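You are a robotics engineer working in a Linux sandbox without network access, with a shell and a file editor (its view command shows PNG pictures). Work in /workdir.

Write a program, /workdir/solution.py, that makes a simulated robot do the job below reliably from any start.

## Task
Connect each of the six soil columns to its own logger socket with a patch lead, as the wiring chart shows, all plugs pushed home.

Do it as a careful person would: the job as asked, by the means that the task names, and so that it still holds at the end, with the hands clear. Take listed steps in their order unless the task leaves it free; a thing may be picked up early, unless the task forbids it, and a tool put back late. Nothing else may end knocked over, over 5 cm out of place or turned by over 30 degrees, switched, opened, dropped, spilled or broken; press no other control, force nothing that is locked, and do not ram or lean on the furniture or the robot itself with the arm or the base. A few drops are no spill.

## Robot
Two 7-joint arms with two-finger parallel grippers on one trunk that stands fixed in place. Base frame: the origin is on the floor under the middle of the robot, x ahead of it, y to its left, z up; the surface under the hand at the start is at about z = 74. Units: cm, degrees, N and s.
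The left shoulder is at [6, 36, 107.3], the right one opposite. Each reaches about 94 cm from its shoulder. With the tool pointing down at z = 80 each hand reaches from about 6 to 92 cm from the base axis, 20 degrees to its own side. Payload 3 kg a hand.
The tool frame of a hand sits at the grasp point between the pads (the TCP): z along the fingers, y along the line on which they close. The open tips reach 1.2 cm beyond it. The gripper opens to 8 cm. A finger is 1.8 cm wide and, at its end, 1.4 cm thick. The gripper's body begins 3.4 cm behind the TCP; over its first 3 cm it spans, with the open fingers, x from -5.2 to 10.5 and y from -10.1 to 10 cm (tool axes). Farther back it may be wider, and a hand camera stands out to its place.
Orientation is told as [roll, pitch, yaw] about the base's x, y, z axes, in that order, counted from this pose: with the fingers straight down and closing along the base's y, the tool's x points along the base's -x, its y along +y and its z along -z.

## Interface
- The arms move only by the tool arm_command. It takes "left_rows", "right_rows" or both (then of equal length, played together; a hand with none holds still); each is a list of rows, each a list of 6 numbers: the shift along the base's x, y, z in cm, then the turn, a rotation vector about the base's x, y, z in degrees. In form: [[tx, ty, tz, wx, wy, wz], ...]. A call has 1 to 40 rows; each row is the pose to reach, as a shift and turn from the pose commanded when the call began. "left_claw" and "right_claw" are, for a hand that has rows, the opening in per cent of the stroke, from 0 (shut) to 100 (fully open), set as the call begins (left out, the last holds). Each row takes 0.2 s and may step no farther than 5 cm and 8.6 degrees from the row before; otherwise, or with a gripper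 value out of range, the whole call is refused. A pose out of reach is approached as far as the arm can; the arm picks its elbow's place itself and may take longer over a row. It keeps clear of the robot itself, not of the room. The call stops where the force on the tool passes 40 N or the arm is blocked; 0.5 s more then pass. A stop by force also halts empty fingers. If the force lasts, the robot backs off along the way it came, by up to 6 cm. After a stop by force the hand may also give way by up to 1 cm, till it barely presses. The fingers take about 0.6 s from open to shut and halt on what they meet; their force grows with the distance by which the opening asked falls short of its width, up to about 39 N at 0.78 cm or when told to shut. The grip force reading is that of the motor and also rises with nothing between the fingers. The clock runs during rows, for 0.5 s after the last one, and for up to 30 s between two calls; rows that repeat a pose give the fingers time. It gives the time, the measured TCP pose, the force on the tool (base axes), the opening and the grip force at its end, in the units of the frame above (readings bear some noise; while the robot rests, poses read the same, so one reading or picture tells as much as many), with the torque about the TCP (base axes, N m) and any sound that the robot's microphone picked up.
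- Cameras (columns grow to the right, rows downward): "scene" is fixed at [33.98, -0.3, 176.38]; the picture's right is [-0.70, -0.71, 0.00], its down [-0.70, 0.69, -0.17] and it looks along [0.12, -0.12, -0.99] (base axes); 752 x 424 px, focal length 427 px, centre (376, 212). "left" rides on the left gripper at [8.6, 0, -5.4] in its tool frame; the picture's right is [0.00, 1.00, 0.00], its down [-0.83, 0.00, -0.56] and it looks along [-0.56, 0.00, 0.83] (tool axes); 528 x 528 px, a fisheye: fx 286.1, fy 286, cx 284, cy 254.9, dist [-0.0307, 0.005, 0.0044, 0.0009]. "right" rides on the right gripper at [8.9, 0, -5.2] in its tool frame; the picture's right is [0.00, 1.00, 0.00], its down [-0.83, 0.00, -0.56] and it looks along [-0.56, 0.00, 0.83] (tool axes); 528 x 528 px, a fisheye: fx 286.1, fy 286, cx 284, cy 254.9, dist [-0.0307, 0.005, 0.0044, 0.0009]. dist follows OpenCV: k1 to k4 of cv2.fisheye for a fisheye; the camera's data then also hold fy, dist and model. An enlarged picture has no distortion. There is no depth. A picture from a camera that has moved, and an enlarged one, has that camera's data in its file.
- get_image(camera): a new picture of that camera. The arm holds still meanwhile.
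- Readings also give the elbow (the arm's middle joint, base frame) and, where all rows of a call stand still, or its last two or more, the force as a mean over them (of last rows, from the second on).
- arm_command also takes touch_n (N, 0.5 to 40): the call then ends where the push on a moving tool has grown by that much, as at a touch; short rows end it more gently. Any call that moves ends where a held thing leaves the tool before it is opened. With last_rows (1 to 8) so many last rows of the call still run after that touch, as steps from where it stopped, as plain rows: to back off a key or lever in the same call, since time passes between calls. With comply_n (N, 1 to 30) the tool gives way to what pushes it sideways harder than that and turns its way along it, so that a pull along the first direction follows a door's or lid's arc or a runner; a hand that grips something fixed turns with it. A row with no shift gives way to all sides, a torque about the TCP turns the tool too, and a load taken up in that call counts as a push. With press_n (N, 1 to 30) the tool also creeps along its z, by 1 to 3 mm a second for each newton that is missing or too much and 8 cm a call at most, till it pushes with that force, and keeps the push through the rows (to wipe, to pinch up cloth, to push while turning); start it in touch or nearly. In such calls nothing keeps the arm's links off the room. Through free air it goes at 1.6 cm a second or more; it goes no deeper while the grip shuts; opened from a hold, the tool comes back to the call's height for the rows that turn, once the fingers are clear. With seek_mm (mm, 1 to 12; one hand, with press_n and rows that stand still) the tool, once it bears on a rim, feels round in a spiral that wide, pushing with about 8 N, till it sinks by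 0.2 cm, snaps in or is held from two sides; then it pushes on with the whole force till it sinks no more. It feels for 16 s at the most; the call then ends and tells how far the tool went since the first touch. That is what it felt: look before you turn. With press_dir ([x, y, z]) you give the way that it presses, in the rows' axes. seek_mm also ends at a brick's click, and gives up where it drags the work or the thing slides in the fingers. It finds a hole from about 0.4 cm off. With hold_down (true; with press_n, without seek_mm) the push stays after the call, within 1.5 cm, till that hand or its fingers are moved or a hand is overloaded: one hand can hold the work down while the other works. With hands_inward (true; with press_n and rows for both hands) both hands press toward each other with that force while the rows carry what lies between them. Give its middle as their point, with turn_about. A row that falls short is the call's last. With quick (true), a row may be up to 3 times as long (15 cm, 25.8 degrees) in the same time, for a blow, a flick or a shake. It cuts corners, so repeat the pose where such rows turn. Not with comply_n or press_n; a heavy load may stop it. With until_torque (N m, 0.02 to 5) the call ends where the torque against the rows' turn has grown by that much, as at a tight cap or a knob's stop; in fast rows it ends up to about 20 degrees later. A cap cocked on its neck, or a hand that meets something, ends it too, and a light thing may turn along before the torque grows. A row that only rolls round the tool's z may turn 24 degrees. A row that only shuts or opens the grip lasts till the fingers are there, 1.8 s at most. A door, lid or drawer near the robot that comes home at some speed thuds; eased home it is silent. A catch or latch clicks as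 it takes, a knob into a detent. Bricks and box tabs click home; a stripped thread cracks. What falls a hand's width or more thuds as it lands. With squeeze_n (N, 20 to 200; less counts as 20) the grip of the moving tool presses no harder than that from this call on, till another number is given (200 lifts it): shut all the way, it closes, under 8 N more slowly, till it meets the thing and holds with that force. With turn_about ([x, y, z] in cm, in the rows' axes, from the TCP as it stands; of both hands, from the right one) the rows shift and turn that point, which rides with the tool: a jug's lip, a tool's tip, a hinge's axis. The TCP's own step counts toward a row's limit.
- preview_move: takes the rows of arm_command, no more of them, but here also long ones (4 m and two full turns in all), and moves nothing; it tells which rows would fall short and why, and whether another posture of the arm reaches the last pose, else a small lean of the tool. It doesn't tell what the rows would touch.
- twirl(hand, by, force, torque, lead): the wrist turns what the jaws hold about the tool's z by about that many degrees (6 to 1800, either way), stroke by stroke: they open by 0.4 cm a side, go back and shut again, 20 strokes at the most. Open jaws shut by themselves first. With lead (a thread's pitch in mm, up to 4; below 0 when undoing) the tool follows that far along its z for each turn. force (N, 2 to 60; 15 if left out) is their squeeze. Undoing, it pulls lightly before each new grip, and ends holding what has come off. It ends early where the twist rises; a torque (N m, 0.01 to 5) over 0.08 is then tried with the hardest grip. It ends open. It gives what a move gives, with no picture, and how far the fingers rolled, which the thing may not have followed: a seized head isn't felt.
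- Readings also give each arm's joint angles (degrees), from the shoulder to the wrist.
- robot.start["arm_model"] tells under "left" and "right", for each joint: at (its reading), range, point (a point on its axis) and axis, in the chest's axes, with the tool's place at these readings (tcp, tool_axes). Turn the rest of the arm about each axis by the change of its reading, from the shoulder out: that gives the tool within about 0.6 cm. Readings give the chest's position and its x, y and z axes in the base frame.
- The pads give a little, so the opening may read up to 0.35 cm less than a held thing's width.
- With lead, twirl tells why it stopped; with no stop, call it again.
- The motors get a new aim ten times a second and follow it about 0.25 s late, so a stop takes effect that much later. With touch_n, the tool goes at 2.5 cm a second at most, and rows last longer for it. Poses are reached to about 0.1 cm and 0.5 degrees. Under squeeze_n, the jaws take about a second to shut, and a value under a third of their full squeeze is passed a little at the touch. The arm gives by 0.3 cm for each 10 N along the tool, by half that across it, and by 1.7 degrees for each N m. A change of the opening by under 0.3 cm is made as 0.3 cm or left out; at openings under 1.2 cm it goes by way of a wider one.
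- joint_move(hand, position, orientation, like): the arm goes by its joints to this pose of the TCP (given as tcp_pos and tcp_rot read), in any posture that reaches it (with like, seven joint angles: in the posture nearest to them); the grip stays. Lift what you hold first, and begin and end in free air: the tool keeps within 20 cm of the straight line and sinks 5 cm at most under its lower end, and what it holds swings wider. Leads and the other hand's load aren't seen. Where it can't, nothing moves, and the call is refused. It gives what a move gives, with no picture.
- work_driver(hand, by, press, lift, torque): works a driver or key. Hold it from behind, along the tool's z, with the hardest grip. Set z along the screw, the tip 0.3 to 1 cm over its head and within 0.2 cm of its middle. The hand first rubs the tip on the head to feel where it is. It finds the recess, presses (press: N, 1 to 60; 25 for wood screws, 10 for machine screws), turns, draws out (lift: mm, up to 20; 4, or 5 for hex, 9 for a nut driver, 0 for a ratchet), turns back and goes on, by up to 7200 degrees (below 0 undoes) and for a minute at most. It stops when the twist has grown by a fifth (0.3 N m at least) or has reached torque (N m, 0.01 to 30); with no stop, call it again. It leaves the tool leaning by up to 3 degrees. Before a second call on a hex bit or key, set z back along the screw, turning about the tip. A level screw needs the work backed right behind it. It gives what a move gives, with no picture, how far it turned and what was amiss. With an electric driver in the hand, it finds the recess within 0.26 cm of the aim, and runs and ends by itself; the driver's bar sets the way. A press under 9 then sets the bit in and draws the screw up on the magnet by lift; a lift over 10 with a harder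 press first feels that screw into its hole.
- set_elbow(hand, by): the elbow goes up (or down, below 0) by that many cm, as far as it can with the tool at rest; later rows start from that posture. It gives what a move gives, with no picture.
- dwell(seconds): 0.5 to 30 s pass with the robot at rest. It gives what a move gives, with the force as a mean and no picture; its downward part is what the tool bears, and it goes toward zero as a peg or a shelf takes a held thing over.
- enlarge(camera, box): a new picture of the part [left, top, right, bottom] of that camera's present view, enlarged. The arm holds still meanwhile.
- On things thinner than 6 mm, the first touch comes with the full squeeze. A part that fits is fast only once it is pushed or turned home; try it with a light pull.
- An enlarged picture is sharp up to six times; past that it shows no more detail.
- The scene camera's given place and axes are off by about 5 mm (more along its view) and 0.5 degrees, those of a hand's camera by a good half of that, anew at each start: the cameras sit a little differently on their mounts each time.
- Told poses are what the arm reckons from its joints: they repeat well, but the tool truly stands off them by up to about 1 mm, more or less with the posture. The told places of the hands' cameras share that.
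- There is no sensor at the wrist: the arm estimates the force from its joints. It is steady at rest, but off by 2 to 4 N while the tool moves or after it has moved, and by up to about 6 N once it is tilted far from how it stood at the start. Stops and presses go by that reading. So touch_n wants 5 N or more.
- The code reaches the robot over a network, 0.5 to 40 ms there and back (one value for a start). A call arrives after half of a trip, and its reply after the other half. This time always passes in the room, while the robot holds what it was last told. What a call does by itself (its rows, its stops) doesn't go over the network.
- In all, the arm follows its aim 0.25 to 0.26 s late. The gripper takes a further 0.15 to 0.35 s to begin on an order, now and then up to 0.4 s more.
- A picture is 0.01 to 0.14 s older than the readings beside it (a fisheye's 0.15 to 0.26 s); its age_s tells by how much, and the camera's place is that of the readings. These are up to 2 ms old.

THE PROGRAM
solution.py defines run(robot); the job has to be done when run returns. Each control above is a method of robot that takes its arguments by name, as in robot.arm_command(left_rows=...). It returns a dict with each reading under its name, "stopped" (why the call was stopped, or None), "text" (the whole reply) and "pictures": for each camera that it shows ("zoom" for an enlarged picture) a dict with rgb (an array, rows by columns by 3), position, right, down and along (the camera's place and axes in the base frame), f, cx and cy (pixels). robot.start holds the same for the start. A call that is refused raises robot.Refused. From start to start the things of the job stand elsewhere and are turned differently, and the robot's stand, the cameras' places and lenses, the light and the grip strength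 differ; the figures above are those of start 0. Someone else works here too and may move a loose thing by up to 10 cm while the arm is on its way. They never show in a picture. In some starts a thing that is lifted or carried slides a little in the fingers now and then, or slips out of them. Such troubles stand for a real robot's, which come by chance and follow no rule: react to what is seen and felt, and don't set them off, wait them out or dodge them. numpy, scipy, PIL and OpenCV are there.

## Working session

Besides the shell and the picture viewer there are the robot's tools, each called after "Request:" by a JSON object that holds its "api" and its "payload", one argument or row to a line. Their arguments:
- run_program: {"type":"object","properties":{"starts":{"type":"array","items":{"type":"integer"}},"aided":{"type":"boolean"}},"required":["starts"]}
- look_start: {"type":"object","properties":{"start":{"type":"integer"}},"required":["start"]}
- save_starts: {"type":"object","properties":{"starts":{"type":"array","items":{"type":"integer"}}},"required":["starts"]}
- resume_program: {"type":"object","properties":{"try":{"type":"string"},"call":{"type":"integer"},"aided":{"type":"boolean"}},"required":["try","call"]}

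Start 0 reads:
t: 0.0
left_tcp_pos: [63.07, 16.07, 105.65]
left_tcp_rot: [0.0, 0.1, 0.0]
left_ft_force: [0.0, 0.0, 0.0]
left_ft_torque: [0.0, 0.0, 0.0]
left_finger_gap: 8.0
left_finger_force: 0.1
left_joint angles: [12.2, 10.5, 7.5, 107.2, -1.5, 62.5, 20.2]
left_elbow: [19.29, 31.98, 136.9]
right_tcp_pos: [53.61, -35.36, 108.85]
right_tcp_rot: [0.0, 0.0, 0.0]
right_ft_force: [0.0, 0.0, 0.0]
right_ft_torque: [0.0, 0.0, 0.0]
right_finger_gap: 8.0
right_finger_force: 0.0
right_joint angles: [1.1, -13.0, -0.3, 130.5, -0.1, 62.5, 0.9]
right_elbow: [6.88, -36.0, 139.9]
chest position: [0.01, 0.01, 107.3]
chest axes: [[1.0, 0.0, 0.0], [0.0, 1.0, 0.0], [0.0, 0.0, 1.0]]
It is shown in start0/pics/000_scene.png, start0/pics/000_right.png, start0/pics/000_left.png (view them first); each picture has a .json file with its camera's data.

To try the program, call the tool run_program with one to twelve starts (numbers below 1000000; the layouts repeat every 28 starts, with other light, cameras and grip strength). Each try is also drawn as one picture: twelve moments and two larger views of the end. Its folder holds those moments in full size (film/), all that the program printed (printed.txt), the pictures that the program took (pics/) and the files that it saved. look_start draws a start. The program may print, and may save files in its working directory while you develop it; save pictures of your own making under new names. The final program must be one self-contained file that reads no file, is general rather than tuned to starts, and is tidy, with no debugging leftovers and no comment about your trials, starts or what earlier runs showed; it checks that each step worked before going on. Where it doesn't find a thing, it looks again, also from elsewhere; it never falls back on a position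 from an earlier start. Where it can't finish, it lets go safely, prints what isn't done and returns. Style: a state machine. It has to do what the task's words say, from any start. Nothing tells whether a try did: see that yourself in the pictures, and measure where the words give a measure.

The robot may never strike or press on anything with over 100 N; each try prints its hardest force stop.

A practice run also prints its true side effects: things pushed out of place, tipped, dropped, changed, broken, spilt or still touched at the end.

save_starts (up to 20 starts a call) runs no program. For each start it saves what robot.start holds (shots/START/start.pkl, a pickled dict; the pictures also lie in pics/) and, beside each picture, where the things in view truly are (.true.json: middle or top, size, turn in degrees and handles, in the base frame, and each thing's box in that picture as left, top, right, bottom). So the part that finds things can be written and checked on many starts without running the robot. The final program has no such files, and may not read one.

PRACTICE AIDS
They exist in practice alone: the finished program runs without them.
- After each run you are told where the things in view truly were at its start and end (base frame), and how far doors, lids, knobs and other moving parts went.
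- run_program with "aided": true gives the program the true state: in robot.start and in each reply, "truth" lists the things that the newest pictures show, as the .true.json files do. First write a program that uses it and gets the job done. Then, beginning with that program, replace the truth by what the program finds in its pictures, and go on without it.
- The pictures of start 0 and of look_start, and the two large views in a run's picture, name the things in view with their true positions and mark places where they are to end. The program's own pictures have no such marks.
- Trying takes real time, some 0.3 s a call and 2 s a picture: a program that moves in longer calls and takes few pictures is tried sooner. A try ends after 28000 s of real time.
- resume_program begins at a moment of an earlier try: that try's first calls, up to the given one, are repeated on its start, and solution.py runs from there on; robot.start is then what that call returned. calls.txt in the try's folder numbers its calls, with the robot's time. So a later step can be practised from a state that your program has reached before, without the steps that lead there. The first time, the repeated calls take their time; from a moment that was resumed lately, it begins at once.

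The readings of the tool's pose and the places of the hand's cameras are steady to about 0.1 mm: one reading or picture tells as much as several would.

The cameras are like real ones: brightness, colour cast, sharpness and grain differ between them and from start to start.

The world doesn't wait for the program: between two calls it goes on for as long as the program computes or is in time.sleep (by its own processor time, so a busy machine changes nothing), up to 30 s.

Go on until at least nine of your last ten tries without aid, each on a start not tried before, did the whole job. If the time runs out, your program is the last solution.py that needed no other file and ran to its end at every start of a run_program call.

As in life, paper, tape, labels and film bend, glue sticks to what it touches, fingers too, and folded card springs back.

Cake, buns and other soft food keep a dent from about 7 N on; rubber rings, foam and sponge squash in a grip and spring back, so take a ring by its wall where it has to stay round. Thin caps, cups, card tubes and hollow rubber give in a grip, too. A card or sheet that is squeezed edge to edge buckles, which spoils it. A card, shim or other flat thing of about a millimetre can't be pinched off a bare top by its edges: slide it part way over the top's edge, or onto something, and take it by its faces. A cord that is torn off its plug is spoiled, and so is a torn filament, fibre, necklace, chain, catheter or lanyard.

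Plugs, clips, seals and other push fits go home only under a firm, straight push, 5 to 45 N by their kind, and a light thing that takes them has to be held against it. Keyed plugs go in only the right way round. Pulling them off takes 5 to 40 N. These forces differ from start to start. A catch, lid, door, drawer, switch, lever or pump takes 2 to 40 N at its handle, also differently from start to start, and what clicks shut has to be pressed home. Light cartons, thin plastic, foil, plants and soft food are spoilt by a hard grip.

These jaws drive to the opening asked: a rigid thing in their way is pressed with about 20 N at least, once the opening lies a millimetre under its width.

```bash
cd /workdir; ls -laR . | head -50; cat start0/pics/*.json; nproc; free -g; python3 -c "import cv2, scipy, numpy; print(cv2.__version__, scipy.__version__, numpy.__version__)"
```

```text
.:
total 16
drwxr-xr-x  4 agent agent 4096 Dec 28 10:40 .
drwxr-xr-x 22 root  root  4096 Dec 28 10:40 ..
drwxr-xr-x  2 agent agent 4096 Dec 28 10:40 pics
drwxr-xr-x  3 agent agent 4096 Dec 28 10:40 start0

./pics:
total 8
drwxr-xr-x 2 agent agent 4096 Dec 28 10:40 .
drwxr-xr-x 4 agent agent 4096 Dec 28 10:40 ..

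./start0:
total 12
drwxr-xr-x 3 agent agent 4096 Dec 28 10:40 .
drwxr-xr-x 4 agent agent 4096 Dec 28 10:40 ..
drwxr-xr-x 2 agent agent 4096 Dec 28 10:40 pics

./start0/pics:
total 1208
drwxr-xr-x 2 agent agent   4096 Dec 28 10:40 .
drwxr-xr-x 3 agent agent   4096 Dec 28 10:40 ..
-rw-r--r-- 1 agent agent    270 Jan  1  1970 000_left.json
-rw-r--r-- 1 agent agent 338830 Jan  1  1970 000_left.png
-rw-r--r-- 1 agent agent    268 Jan  1  1970 000_right.json
-rw-r--r-- 1 agent agent 365160 Jan  1  1970 000_right.png
-rw-r--r-- 1 agent agent    195 Jan  1  1970 000_scene.json
-rw-r--r-- 1 agent agent 504093 Jan  1  1970 000_scene.png
{"position": [54.49, 16.06, 111.11], "right": [0.0027, 1.0, -0.0007], "down": [0.8281, -0.0019, 0.5607], "along": [0.5607, -0.0021, -0.8281], "f": 286.1, "cx": 284.0, "cy": 254.9, "fy": 286.0, "dist": [-0.0307, 0.005, 0.0044, 0.0009], "model": "fisheye", "age_s": 0.184}{"position": [44.75, -35.28, 114.0], "right": [0.0026, 1.0, -0.0011], "down": [0.827, -0.0016, 0.5622], "along": [0.5622, -0.0023, -0.827], "f": 286.1, "cx": 284.0, "cy": 254.9, "fy": 286.0, "dist": [-0.0307, 0.005, 0.0044, 0.0009], "model": "fisheye", "age_s": 0.191}{"position": [33.98, -0.3, 176.38], "right": [-0.7045, -0.7097, 0.0], "down": [-0.6997, 0.6946, -0.1669], "along": [0.1184, -0.1176, -0.986], "f": 427.1, "cx": 376.0, "cy": 212.0, "age_s": 0.105}2
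               total        used        free      shared  buff/cache   available
Mem:               3           0           3           0           0           3
Swap:              0           0           0
4.12.0 1.16.1 2.3.5
```

View /workdir/start0/pics/000_scene.png

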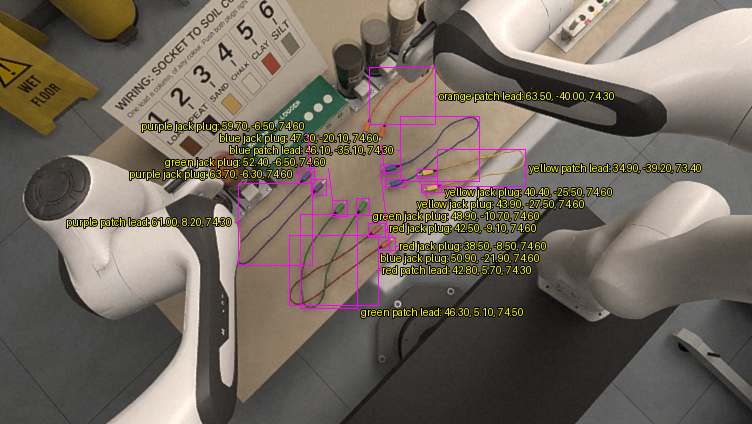

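View /workdir/start0/pics/000_left.png

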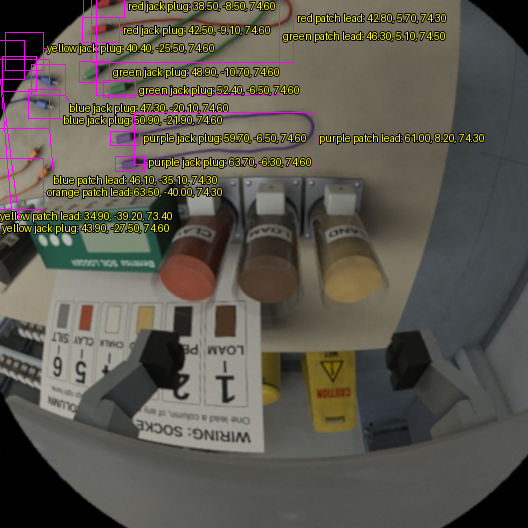

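View /workdir/start0/pics/000_right.png

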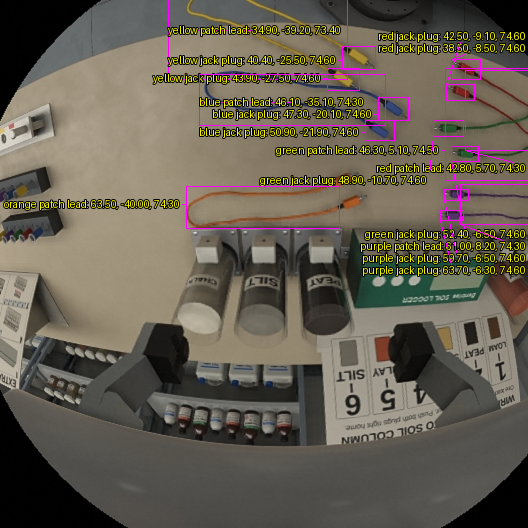

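Request:
{"api": "save_starts", "payload": {
  "starts": [0,1,2,3,4,5,6,7,8,9,10,11,12,13]
}}

```text
shots/0: start.pkl, pics/000_scene.true.json, pics/000_right.true.json, pics/000_left.true.json
shots/1: start.pkl, pics/000_scene.true.json, pics/000_right.true.json, pics/000_left.true.json
shots/2: start.pkl, pics/000_scene.true.json, pics/000_right.true.json, pics/000_left.true.json
shots/3: start.pkl, pics/000_scene.true.json, pics/000_right.true.json, pics/000_left.true.json
shots/4: start.pkl, pics/000_scene.true.json, pics/000_right.true.json, pics/000_left.true.json
shots/5: start.pkl, pics/000_scene.true.json, pics/000_right.true.json, pics/000_left.true.json
shots/6: start.pkl, pics/000_scene.true.json, pics/000_right.true.json, pics/000_left.true.json
shots/7: start.pkl, pics/000_scene.true.json, pics/000_right.true.json, pics/000_left.true.json
shots/8: start.pkl, pics/000_scene.true.json, pics/000_right.true.json, pics/000_left.true.json
shots/9: start.pkl, pics/000_scene.true.json, pics/000_right.true.json, pics/000_left.true.json
shots/10: start.pkl, pics/000_scene.true.json, pics/000_right.true.json, pics/000_left.true.json
shots/11: start.pkl, pics/000_scene.true.json, pics/000_right.true.json, pics/000_left.true.json
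shots/12: start.pkl, pics/000_scene.true.json, pics/000_right.true.json, pics/000_left.true.json
shots/13: start.pkl, pics/000_scene.true.json, pics/000_right.true.json, pics/000_left.true.json
```

Request:
{"api": "look_start", "payload": {
  "start": 1
}}

```text
t: 0.0
left_tcp_pos: [53.8, 11.01, 109.97]
left_tcp_rot: [0.0, 0.0, 0.0]
left_ft_force: [0.0, 0.0, 0.0]
left_ft_torque: [0.0, 0.0, 0.0]
left_finger_gap: 7.99
left_finger_force: 0.2
left_joint angles: [21.6, -2.6, 6.0, 117.3, 0.3, 65.2, 27.4]
left_elbow: [12.0, 32.69, 139.21]
right_tcp_pos: [57.97, -36.77, 111.07]
right_tcp_rot: [0.0, 0.0, -0.1]
right_ft_force: [0.0, 0.0, 0.0]
right_ft_torque: [0.0, 0.0, 0.0]
right_finger_gap: 7.99
right_finger_force: 0.1
right_joint angles: [-1.3, -6.4, 0.4, 120.0, 0.1, 66.4, -0.8]
right_elbow: [10.7, -35.99, 139.61]
chest position: [0.0, -0.01, 107.31]
chest axes: [[1.0, -0.0002, 0.0], [0.0002, 1.0, 0.0], [0.0, 0.0, 1.0]]
pictures: runs/002_start1/pics/000_scene.png, runs/002_start1/pics/000_right.png, runs/002_start1/pics/000_left.png
```

```bash
cd /workdir; ls -R shots/0 runs; cat shots/0/pics/000_scene.true.json; echo; python3 -c "
import pickle
s=pickle.load(open('shots/0/start.pkl','rb'))
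for k,v in s.items():
    if k=='pictures':
        for c,p in v.items(): print(c,{a:(b if a!='rgb' else b.shape) for a,b in p.items()})
    else: print(k,repr(v))
"
```

```text
runs:
002_start1

runs/002_start1:
pics

runs/002_start1/pics:
000_left.json
000_left.png
000_right.json
000_right.png
000_scene.json
000_scene.png

shots/0:
pics
start.pkl

shots/0/pics:
000_left.json
000_left.png
000_left.true.json
000_right.json
000_right.png
000_right.true.json
000_scene.json
000_scene.png
000_scene.true.json
{"time_s": 0.0, "things": [{"name": "red patch lead", "centre": [42.8, 5.7, 74.3], "corners": [[45.8, 16.1, 74.2], [43.0, 16.4, 74.2], [38.9, -6.2, 74.6], [42.8, -6.8, 74.6]], "top_z": 74.6, "box": [289, 235, 378, 305]}, {"name": "red jack plug", "centre": [38.5, -8.5, 74.6], "size": [1.2, 1.2, 5.0], "yaw": 82.0, "tilt": 90, "foot_top_z": [74.0, 75.2], "box": [378, 237, 395, 250]}, {"name": "red jack plug", "centre": [42.5, -9.1, 74.6], "size": [1.2, 1.2, 5.0], "yaw": -121.0, "tilt": 90, "foot_top_z": [74.0, 75.2], "box": [368, 223, 385, 237]}, {"name": "yellow patch lead", "centre": [34.9, -39.2, 73.4], "corners": [[42.7, -29.5, 74.6], [39.2, -27.5, 74.6], [28.8, -47.7, 70.9], [31.5, -49.3, 71.5]], "top_z": 74.6, "box": [437, 149, 525, 186]}, {"name": "yellow jack plug", "centre": [40.4, -25.5, 74.6], "size": [1.2, 1.2, 5.0], "yaw": -68.0, "tilt": 90, "foot_top_z": [74.0, 75.2], "box": [421, 184, 441, 192]}, {"name": "yellow jack plug", "centre": [43.9, -27.5, 74.6], "size": [1.2, 1.2, 5.0], "yaw": -46.0, "tilt": 90, "foot_top_z": [74.0, 75.2], "box": [417, 169, 437, 176]}, {"name": "green patch lead", "centre": [46.3, 5.1, 74.5], "corners": [[52.2, -4.2, 74.6], [42.0, 15.1, 74.6], [39.7, 13.6, 74.5], [48.5, -8.4, 74.6]], "top_z": 74.6, "box": [300, 214, 357, 308]}, {"name":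 "green jack plug", "centre": [48.9, -10.7, 74.6], "size": [1.2, 1.2, 5.0], "yaw": 157.0, "tilt": 90, "foot_top_z": [74.0, 75.2], "box": [356, 198, 369, 215]}, {"name": "green jack plug", "centre": [52.4, -6.5, 74.6], "size": [1.2, 1.2, 5.0], "yaw": 2.0, "tilt": 90, "foot_top_z": [74.0, 75.2], "box": [332, 200, 347, 216]}, {"name": "blue patch lead", "centre": [46.1, -35.1, 74.3], "corners": [[49.8, -23.9, 74.6], [46.3, -22.1, 74.6], [43.4, -45.6, 74.2], [45.8, -46.0, 74.2]], "top_z": 74.6, "box": [400, 116, 479, 181]}, {"name": "blue jack plug", "centre": [47.3, -20.1, 74.6], "size": [1.2, 1.2, 5.0], "yaw": 107.0, "tilt": 90, "foot_top_z": [74.0, 75.2], "box": [385, 179, 405, 187]}, {"name": "blue jack plug", "centre": [50.9, -21.9, 74.6], "size": [1.2, 1.2, 5.0], "yaw": 18.0, "tilt": 90, "foot_top_z": [74.0, 75.2], "box": [380, 164, 400, 172]}, {"name": "purple patch lead", "centre": [61.0, 8.2, 74.3], "corners": [[63.6, -4.0, 74.6], [61.7, 19.0, 74.2], [58.7, 18.9, 74.2], [59.6, -4.2, 74.6]], "top_z": 74.6, "box": [238, 183, 312, 265]}, {"name": "purple jack plug", "centre": [59.7, -6.5, 74.6], "size": [1.2, 1.2, 5.0], "yaw": 124.0, "tilt": 90, "foot_top_z": [74.0, 75.2], "box": [311, 179, 326, 195]}, {"name": "purple jack plug", "centre": [63.7, -6.3, 74.6], "size": [1.2, 1.2, 5.0], "yaw": 68.0, "tilt": 90, "foot_top_z": [74.0, 75.2], "box": [299, 168, 314, 183]}, {"name": "orange patch lead", "centre": [63.5, -40.0, 74.3], "corners": [[66.4, -50.5, 74.2], [63.3, -27.1, 74.6], [59.7, -28.8, 74.6], [63.0, -50.7, 74.2]], "top_z": 74.6, "box": [369, 67, 435, 124]}]}
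stopped None
text 't: 0.0\nleft_tcp_pos: [63.07, 16.07, 105.65]\nleft_tcp_rot: [0.0, 0.1, 0.0]\nleft_ft_force: [0.0, 0.0, 0.0]\nleft_ft_torque: [0.0, 0.0, 0.0]\nleft_finger_gap: 8.0\nleft_finger_force: 0.1\nleft_joint angles: [12.2, 10.5, 7.5, 107.2, -1.5, 62.5, 20.2]\nleft_elbow: [19.29, 31.98, 136.9]\nright_tcp_pos: [53.61, -35.36, 108.85]\nright_tcp_rot: [0.0, 0.0, 0.0]\nright_ft_force: [0.0, 0.0, 0.0]\nright_ft_torque: [0.0, 0.0, 0.0]\nright_finger_gap: 8.0\nright_finger_force: 0.0\nright_joint angles: [1.1, -13.0, -0.3, 130.5, -0.1, 62.5, 0.9]\nright_elbow: [6.88, -36.0, 139.9]\nchest position: [0.01, 0.01, 107.3]\nchest axes: [[1.0, 0.0, 0.0], [0.0, 1.0, 0.0], [0.0, 0.0, 1.0]]'
t 0.0
left_tcp_pos [63.07, 16.07, 105.65]
left_tcp_rot [0.0, 0.1, 0.0]
left_ft_force [0.0, 0.0, 0.0]
left_ft_torque [0.0, 0.0, 0.0]
left_finger_gap 8.0
left_finger_force 0.1
left_joint angles [12.2, 10.5, 7.5, 107.2, -1.5, 62.5, 20.2]
left_elbow [19.29, 31.98, 136.9]
right_tcp_pos [53.61, -35.36, 108.85]
right_tcp_rot [0.0, 0.0, 0.0]
right_ft_force [0.0, 0.0, 0.0]
right_ft_torque [0.0, 0.0, 0.0]
right_finger_gap 8.0
right_finger_force 0.0
right_joint angles [1.1, -13.0, -0.3, 130.5, -0.1, 62.5, 0.9]
right_elbow [6.88, -36.0, 139.9]
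chest position [0.01, 0.01, 107.3]
chest axes [[1.0, 0.0, 0.0], [0.0, 1.0, 0.0], [0.0, 0.0, 1.0]]
scene {'position': array([ 33.98,  -0.3 , 176.38]), 'right': array([-0.7045, -0.7097,  0.    ]), 'down': array([-0.6997,  0.6946, -0.1669]), 'along': array([ 0.1184, -0.1176, -0.986 ]), 'f': 427.1, 'cx': 376.0, 'cy': 212.0, 'age_s': 0.105, 'rgb': (424, 752, 3)}
right {'position': array([ 44.75, -35.28, 114.  ]), 'right': array([ 0.0026,  1.    , -0.0011]), 'down': array([ 0.827 , -0.0016,  0.5622]), 'along': array([ 0.5622, -0.0023, -0.827 ]), 'f': 286.1, 'cx': 284.0, 'cy': 254.9, 'fy': 286.0, 'dist': array([-0.0307,  0.005 ,  0.0044,  0.0009]), 'model': 'fisheye', 'age_s': 0.191, 'rgb': (528, 528, 3)}
left {'position': array([ 54.49,  16.06, 111.11]), 'right': array([ 2.7e-03,  1.0e+00, -7.0e-04]), 'down': array([ 0.8281, -0.0019,  0.5607]), 'along': array([ 0.5607, -0.0021, -0.8281]), 'f': 286.1, 'cx': 284.0, 'cy': 254.9, 'fy': 286.0, 'dist': array([-0.0307,  0.005 ,  0.0044,  0.0009]), 'model': 'fisheye', 'age_s': 0.184, 'rgb': (528, 528, 3)}
arm_model {'left': {'at': [12.18, 10.51, 7.49, 107.21, -1.51, 62.46, 20.24], 'range': [[-164.0, 164.0], [-99.0, 99.0], [-164.0, 164.0], [6.0, 174.0], [-164.0, 164.0], [-33.0, 179.0], [-209.0, 119.0]], 'point': [[6.0, 36.0, 0.0], [6.0, 36.0, 0.0], [11.64, 34.78, 31.07], [19.27, 32.03, 29.58], [54.85, 19.13, 19.08], [54.85, 19.13, 19.08], [63.09, 16.09, 8.37]], 'axis': [[0.0, 0.0, -1.0], [0.211, 0.9775, 0.0], [-0.1783, 0.0385, -0.9832], [0.3346, 0.9421, -0.0238], [-0.8311, 0.3069, 0.4637], [0.3462, 0.9382, -0.0004], [0.0015, -0.0001, 1.0]], 'slides': [False, False, False, False, False, False, False], 'tcp': [63.07, 16.09, -1.63], 'tool_axes': [[-1.0, 0.0002, 0.0015], [0.0002, 1.0, 0.0001], [-0.0015, 0.0001, -1.0]]}, 'right': {'at': [1.14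, -12.99, -0.34, 130.47, -0.09, 62.52, 0.86], 'range': [[-164.0, 164.0], [-99.0, 99.0], [-164.0, 164.0], [6.0, 174.0], [-164.0, 164.0], [-33.0, 179.0], [-209.0, 119.0]], 'point': [[6.0, -36.0, 0.0], [6.0, -36.0, 0.0], [-1.1, -36.14, 30.79], [6.93, -36.03, 32.65], [44.81, -35.49, 22.25], [44.81, -35.49, 22.25], [53.61, -35.36, 11.55]], 'axis': [[0.0, 0.0, 1.0], [-0.0198, 0.9998, 0.0], [-0.2248, -0.0045, 0.9744], [-0.014, 0.9999, 0.0013], [0.8871, 0.0131, -0.4613], [-0.0147, 0.9999, 0.0], [0.0002, 0.0, -1.0]], 'slides': [False, False, False, False, False, False, False], 'tcp': [53.61, -35.36, 1.55], 'tool_axes': [[-1.0, 0.0002, -0.0002], [0.0002, 1.0, 0.0], [0.0002, 0.0, -1.0]]}}
```

View /workdir/shots/0/pics/000_scene.png

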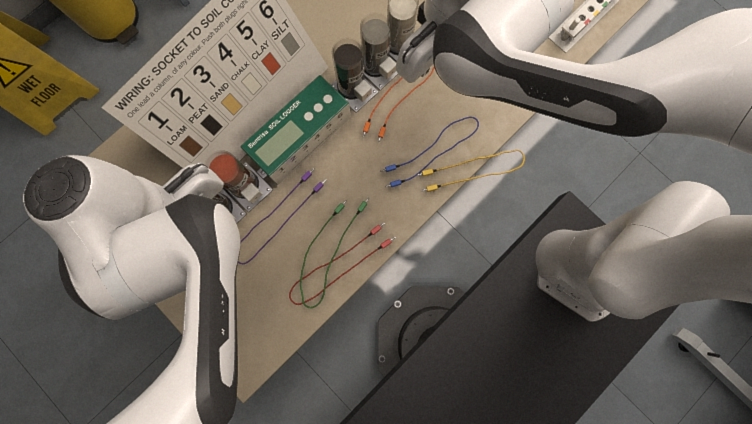

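View /workdir/runs/002_start1/pics/000_scene.png

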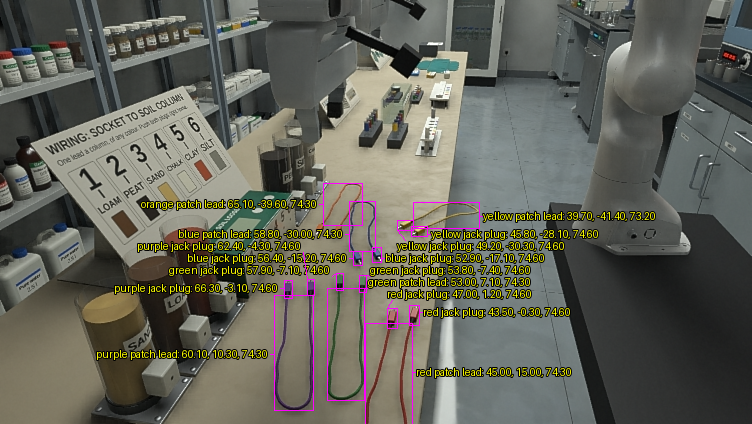

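Request:
{"api": "save_starts", "payload": {
  "starts": [14,15,16,17,18,19,20,21,22,23,24,25,26,27,28,29]
}}

```text
shots/14: start.pkl, pics/000_scene.true.json, pics/000_right.true.json, pics/000_left.true.json
shots/15: start.pkl, pics/000_scene.true.json, pics/000_right.true.json, pics/000_left.true.json
shots/16: start.pkl, pics/000_scene.true.json, pics/000_right.true.json, pics/000_left.true.json
shots/17: start.pkl, pics/000_scene.true.json, pics/000_right.true.json, pics/000_left.true.json
shots/18: start.pkl, pics/000_scene.true.json, pics/000_right.true.json, pics/000_left.true.json
shots/19: start.pkl, pics/000_scene.true.json, pics/000_right.true.json, pics/000_left.true.json
shots/20: start.pkl, pics/000_scene.true.json, pics/000_right.true.json, pics/000_left.true.json
shots/21: start.pkl, pics/000_scene.true.json, pics/000_right.true.json, pics/000_left.true.json
shots/22: start.pkl, pics/000_scene.true.json, pics/000_right.true.json, pics/000_left.true.json
shots/23: start.pkl, pics/000_scene.true.json, pics/000_right.true.json, pics/000_left.true.json
shots/24: start.pkl, pics/000_scene.true.json, pics/000_right.true.json, pics/000_left.true.json
shots/25: start.pkl, pics/000_scene.true.json, pics/000_right.true.json, pics/000_left.true.json
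shots/26: start.pkl, pics/000_scene.true.json, pics/000_right.true.json, pics/000_left.true.json
shots/27: start.pkl, pics/000_scene.true.json, pics/000_right.true.json, pics/000_left.true.json
shots/28: start.pkl, pics/000_scene.true.json, pics/000_right.true.json, pics/000_left.true.json
shots/29: start.pkl, pics/000_scene.true.json, pics/000_right.true.json, pics/000_left.true.json
```

```bash
cd /workdir; mkdir -p v; cat > mont.py <<'E'
import sys, cv2, numpy as np
def mont(files, cols, out, scale=1.0, labels=None):
    ims=[cv2.imread(f) if isinstance(f,str) else f for f in files]
    h=max(i.shape[0] for i in ims); w=max(i.shape[1] for i in ims)
    rows=(len(ims)+cols-1)//cols
    M=np.zeros((rows*h,cols*w,3),np.uint8)
    for k,i in enumerate(ims):
        r,c=divmod(k,cols); M[r*h:r*h+i.shape[0],c*w:c*w+i.shape[1]]=i
        if labels: cv2.putText(M,str(labels[k]),(c*w+5,r*h+20),0,0.7,(0,255,255),2)
    if scale!=1: M=cv2.resize(M,None,fx=scale,fy=scale,interpolation=cv2.INTER_AREA if scale<1 else cv2.INTER_CUBIC)
    cv2.imwrite(out,M)
if __name__=='__main__':
    mont(sys.argv[4:],int(sys.argv[2]),sys.argv[1],float(sys.argv[3]),[f.split('/')[-1][:-4] for f in sys.argv[4:]])
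E
python3 -c "
from mont import *
mont([f'shots/{i}/pics/000_scene.png' for i in range(2,8)],2,'v/a.png',1,range(2,8))
mont([f'shots/{i}/pics/000_scene.png' for i in range(8,14)],2,'v/b.png',1,range(8,14))
"
```

```text
(no output)
```

View /workdir/v/a.png

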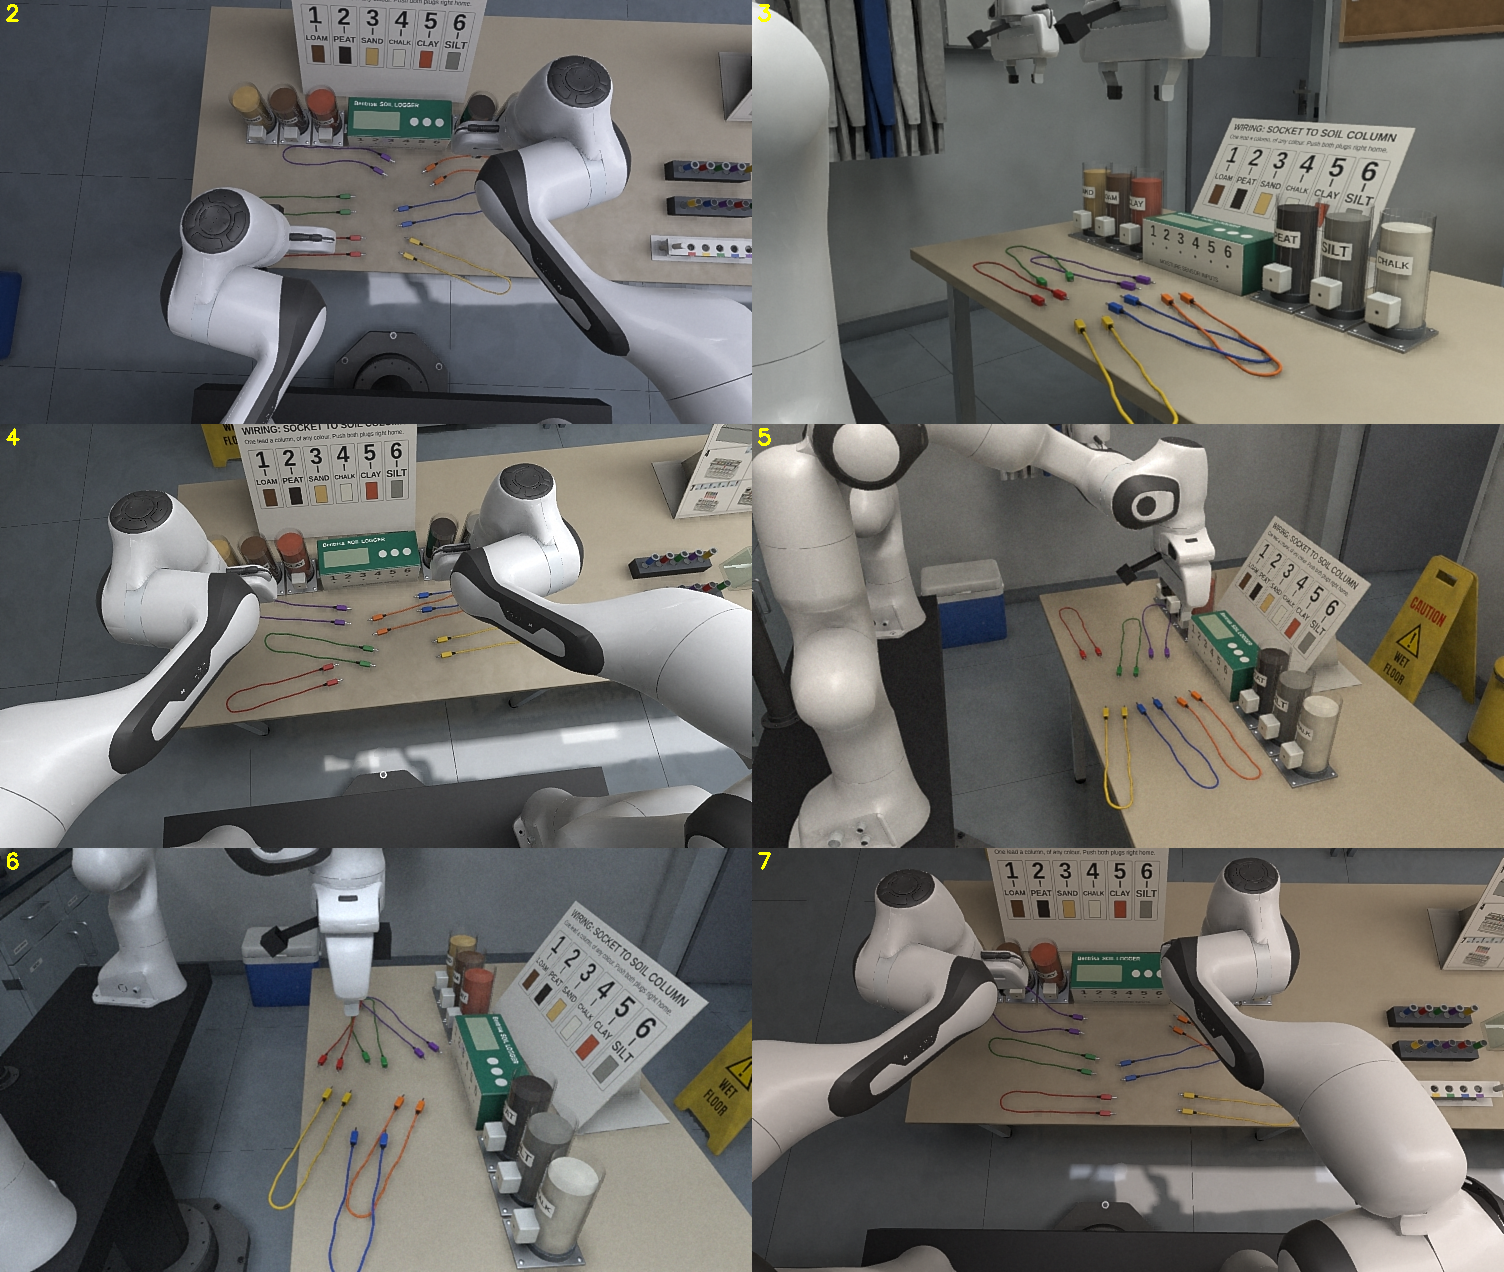

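View /workdir/v/b.png

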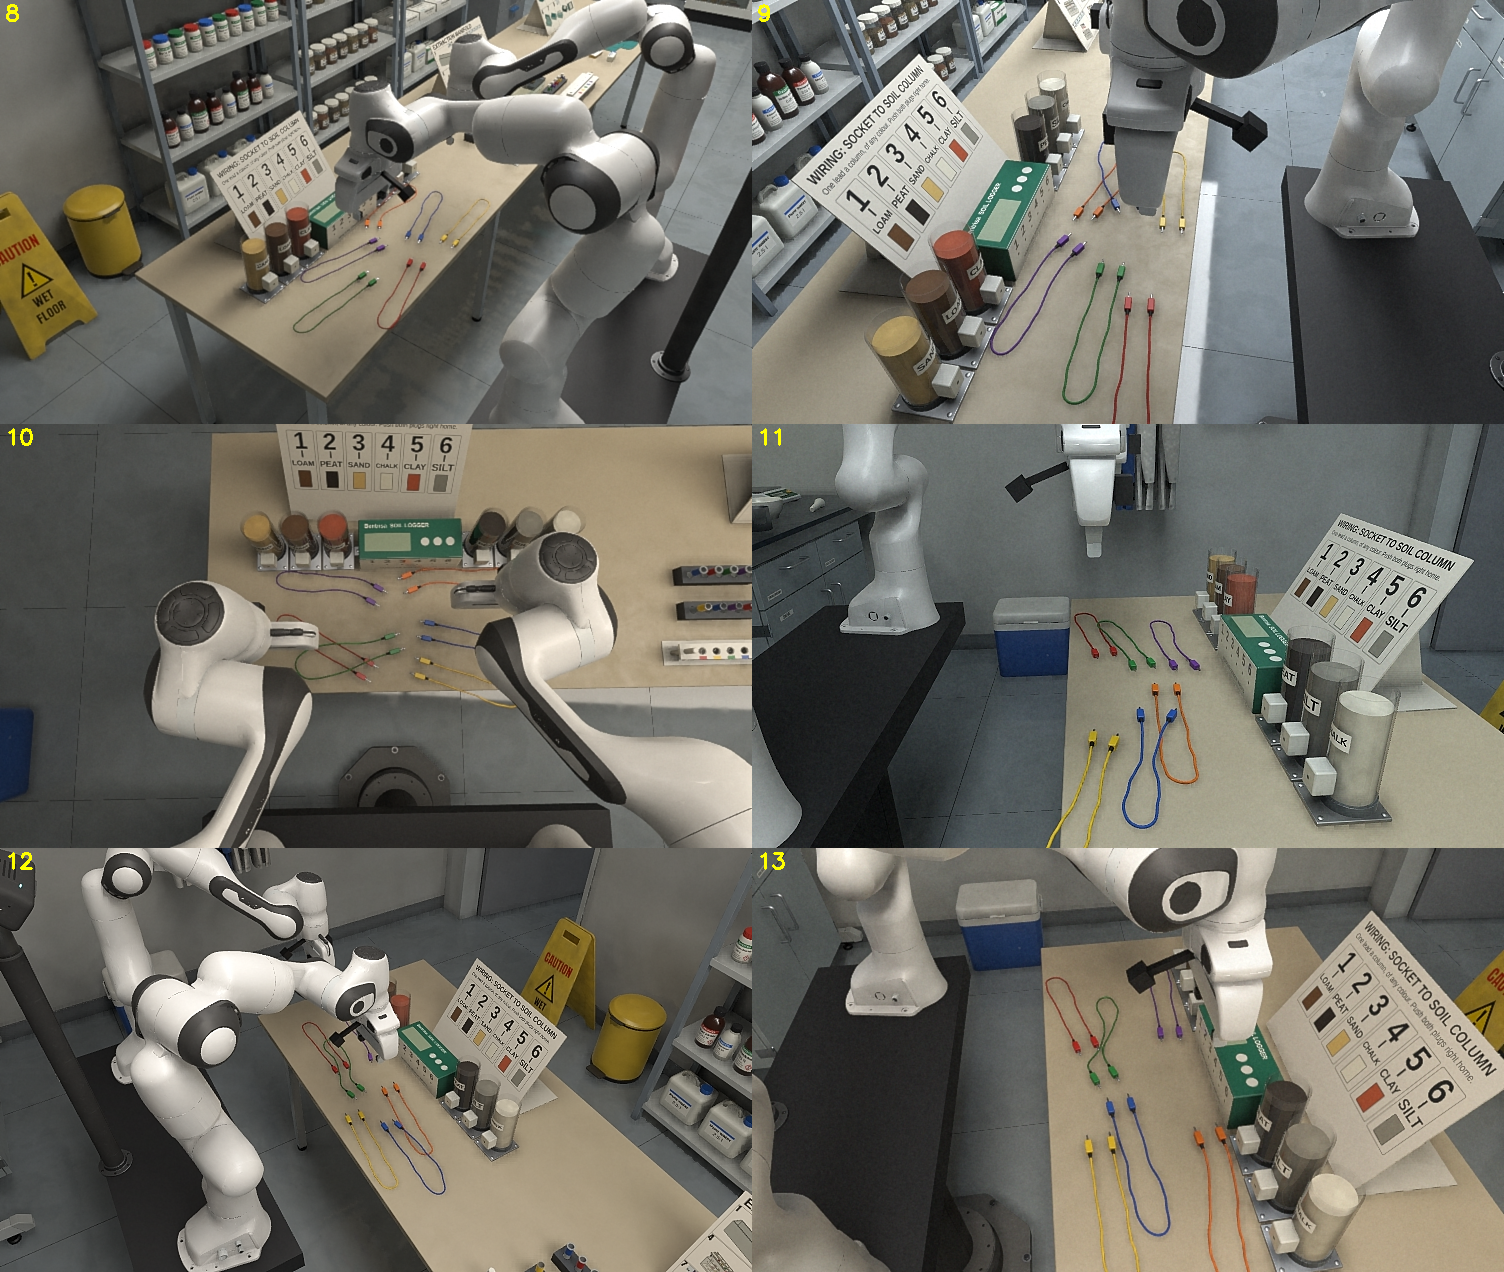

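```bash
cd /workdir; python3 -c "
from mont import *
mont([f'shots/{i}/pics/000_scene.png' for i in range(14,30)],3,'v/a.png',0.8,range(14,30))
mont([f'shots/{i}/pics/000_{c}.png' for i in range(1,7) for c in ('right','left')],4,'v/b.png',0.9,[f'{i}{c}' for i in range(1,7) for c in 'rl'])
"
python3 - <<'E'
import json,pickle,numpy as np
for i in range(30):
    s=pickle.load(open(f'/workdir/shots/{i}/start.pkl','rb'))
    T={}
    for c in ('scene','left','right'):
        for t in json.load(open(f'/workdir/shots/{i}/pics/000_{c}.true.json'))['things']:
            T[(t['name'],tuple(t['centre']))]=t
    P=np.array([k[1] for k in T if 'plug' in k[0]])
    print(i,len(P),'x',P[:,0].min(),P[:,0].max(),'y',P[:,1].min(),P[:,1].max(),'z',P[:,2].min(),P[:,2].max(),s['left_tcp_pos'],s['right_tcp_pos'],s['chest position'],set(k[0] for k in T if 'plug' not in k[0] and 'lead' not in k[0]), s['pictures']['left']['f'])
E
```

```text
0 10 x 38.5 63.7 y -27.5 -6.3 z 74.6 74.6 [63.07, 16.07, 105.65] [53.61, -35.36, 108.85] [0.01, 0.01, 107.3] set() 286.1
1 10 x 43.5 66.3 y -30.3 1.2 z 74.6 74.6 [53.8, 11.01, 109.97] [57.97, -36.77, 111.07] [0.0, -0.01, 107.31] set() 286.1
2 10 x 49.6 74.5 y -1.8 15.6 z 74.6 74.6 [49.4, 23.88, 108.84] [66.6, -14.43, 107.67] [-0.01, -0.01, 107.3] set() 286.1
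3 10 x 44.4 64.3 y -25.1 -4.0 z 74.6 74.6 [58.39, 14.6, 109.3] [47.59, -32.36, 106.94] [-0.03, 0.0, 107.29] set() 286.1
4 10 x 42.4 62.6 y -18.3 10.5 z 74.6 74.6 [49.73, 24.64, 107.9] [53.23, -22.21, 101.93] [-0.01, -0.01, 107.29] set() 286.1
5 10 x 49.9 70.6 y -21.1 3.4 z 74.6 74.6 [58.66, 20.86, 111.46] [61.46, -28.28, 104.28] [0.01, 0.01, 107.29] set() 286.1
6 10 x 49.1 73.5 y -21.0 5.4 z 74.6 74.6 [53.29, 28.75, 105.2] [55.34, -22.85, 106.6] [-0.01, -0.0, 107.29] set() 286.1
7 10 x 43.1 68.0 y -23.4 4.8 z 74.6 74.6 [59.88, 18.64, 106.87] [63.31, -24.58, 105.53] [0.01, 0.01, 107.28] set() 286.1
8 10 x 47.8 68.5 y -9.1 18.7 z 74.6 74.6 [51.28, 29.76, 111.67] [56.04, -20.26, 104.64] [-0.01, -0.0, 107.29] set() 286.1
9 10 x 38.4 61.2 y -29.1 -3.0 z 74.6 74.6 [40.6, 6.19, 111.11] [53.41, -39.15, 104.24] [0.01, -0.0, 107.31] set() 286.1
10 10 x 49.4 71.9 y -6.8 10.4 z 74.6 74.6 [54.55, 25.92, 110.54] [61.93, -16.46, 103.58] [-0.01, -0.0, 107.32] set() 286.1
11 10 x 49.9 71.0 y -21.5 12.2 z 74.6 74.6 [55.99, 19.85, 109.47] [50.79, -19.63, 105.79] [0.01, -0.01, 107.3] set() 286.1
12 10 x 45.3 67.6 y -27.4 1.6 z 74.6 74.8 [56.41, 21.09, 101.6] [50.47, -22.74, 104.21] [0.01, -0.01, 107.3] set() 286.1
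13 10 x 42.0 64.0 y -14.7 12.0 z 74.6 74.6 [57.09, 28.14, 105.53] [59.78, -17.41, 105.07] [0.01, 0.01, 107.28] set() 286.1
14 10 x 49.2 72.3 y -17.7 6.2 z 74.6 74.6 [53.1, 17.88, 105.18] [58.4, -32.14, 108.2] [-0.01, -0.01, 107.3] set() 286.1
15 10 x 46.0 66.1 y -31.5 -3.3 z 74.6 74.6 [40.79, 4.58, 108.86] [42.16, -33.05, 103.45] [0.01, 0.02, 107.28] set() 286.1
16 10 x 43.5 60.2 y -23.4 -3.0 z 74.6 74.6 [52.84, 12.07, 106.86] [56.64, -40.48, 108.72] [0.01, -0.01, 107.3] set() 286.1
17 10 x 38.6 63.9 y -32.7 -8.2 z 74.6 74.6 [50.96, 11.05, 105.8] [54.42, -35.88, 107.58] [-0.01, -0.0, 107.29] set() 286.1
18 10 x 44.2 69.3 y -11.4 19.3 z 74.6 74.8 [53.58, 26.79, 111.95] [59.44, -23.25, 111.78] [0.01, 0.01, 107.32] set() 286.1
19 10 x 43.0 68.8 y -25.3 6.9 z 74.6 74.6 [49.06, 24.56, 110.39] [58.36, -27.04, 102.89] [0.01, 0.01, 107.31] set() 286.1
20 10 x 43.1 70.2 y -12.9 14.7 z 74.6 74.6 [57.49, 26.19, 105.62] [64.76, -17.72, 102.65] [-0.0, -0.01, 107.31] set() 286.1
21 10 x 48.7 74.4 y -14.2 19.8 z 74.6 74.6 [54.65, 33.66, 109.42] [67.67, -11.54, 106.48] [-0.0, 0.01, 107.3] set() 286.1
22 10 x 44.1 66.6 y -23.9 8.5 z 74.6 74.6 [53.06, 21.35, 105.49] [49.33, -27.21, 106.24] [0.0, -0.01, 107.3] set() 286.1
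23 10 x 50.5 72.7 y -25.0 5.6 z 74.6 74.6 [61.52, 16.73, 106.59] [52.27, -29.76, 105.97] [-0.0, -0.0, 107.31] set() 286.1
24 10 x 46.2 67.5 y -29.1 1.6 z 74.6 74.6 [55.16, 9.68, 102.07] [53.45, -30.35, 106.82] [0.02, -0.01, 107.3] set() 286.1
25 10 x 45.2 69.9 y -23.1 5.4 z 74.6 74.6 [54.81, 27.73, 103.28] [49.13, -25.78, 104.13] [-0.01, 0.01, 107.29] set() 286.1
26 10 x 47.9 74.8 y -27.4 1.5 z 74.6 74.6 [51.16, 16.93, 104.65] [42.59, -29.89, 108.75] [-0.01, -0.01, 107.3] set() 286.1
27 10 x 39.0 65.2 y -28.4 -4.7 z 74.6 74.6 [33.32, 4.01, 112.21] [50.51, -42.05, 110.46] [0.01, -0.01, 107.3] set() 286.1
28 10 x 38.5 63.7 y -27.5 -6.3 z 74.6 74.6 [40.6, 6.11, 107.07] [48.06, -28.5, 107.45] [0.01, 0.0, 107.29] set() 286.1
29 10 x 43.5 66.3 y -30.3 1.2 z 74.6 74.6 [53.37, 19.12, 105.43] [46.99, -31.17, 107.7] [0.02, -0.0, 107.29] set() 286.1
```

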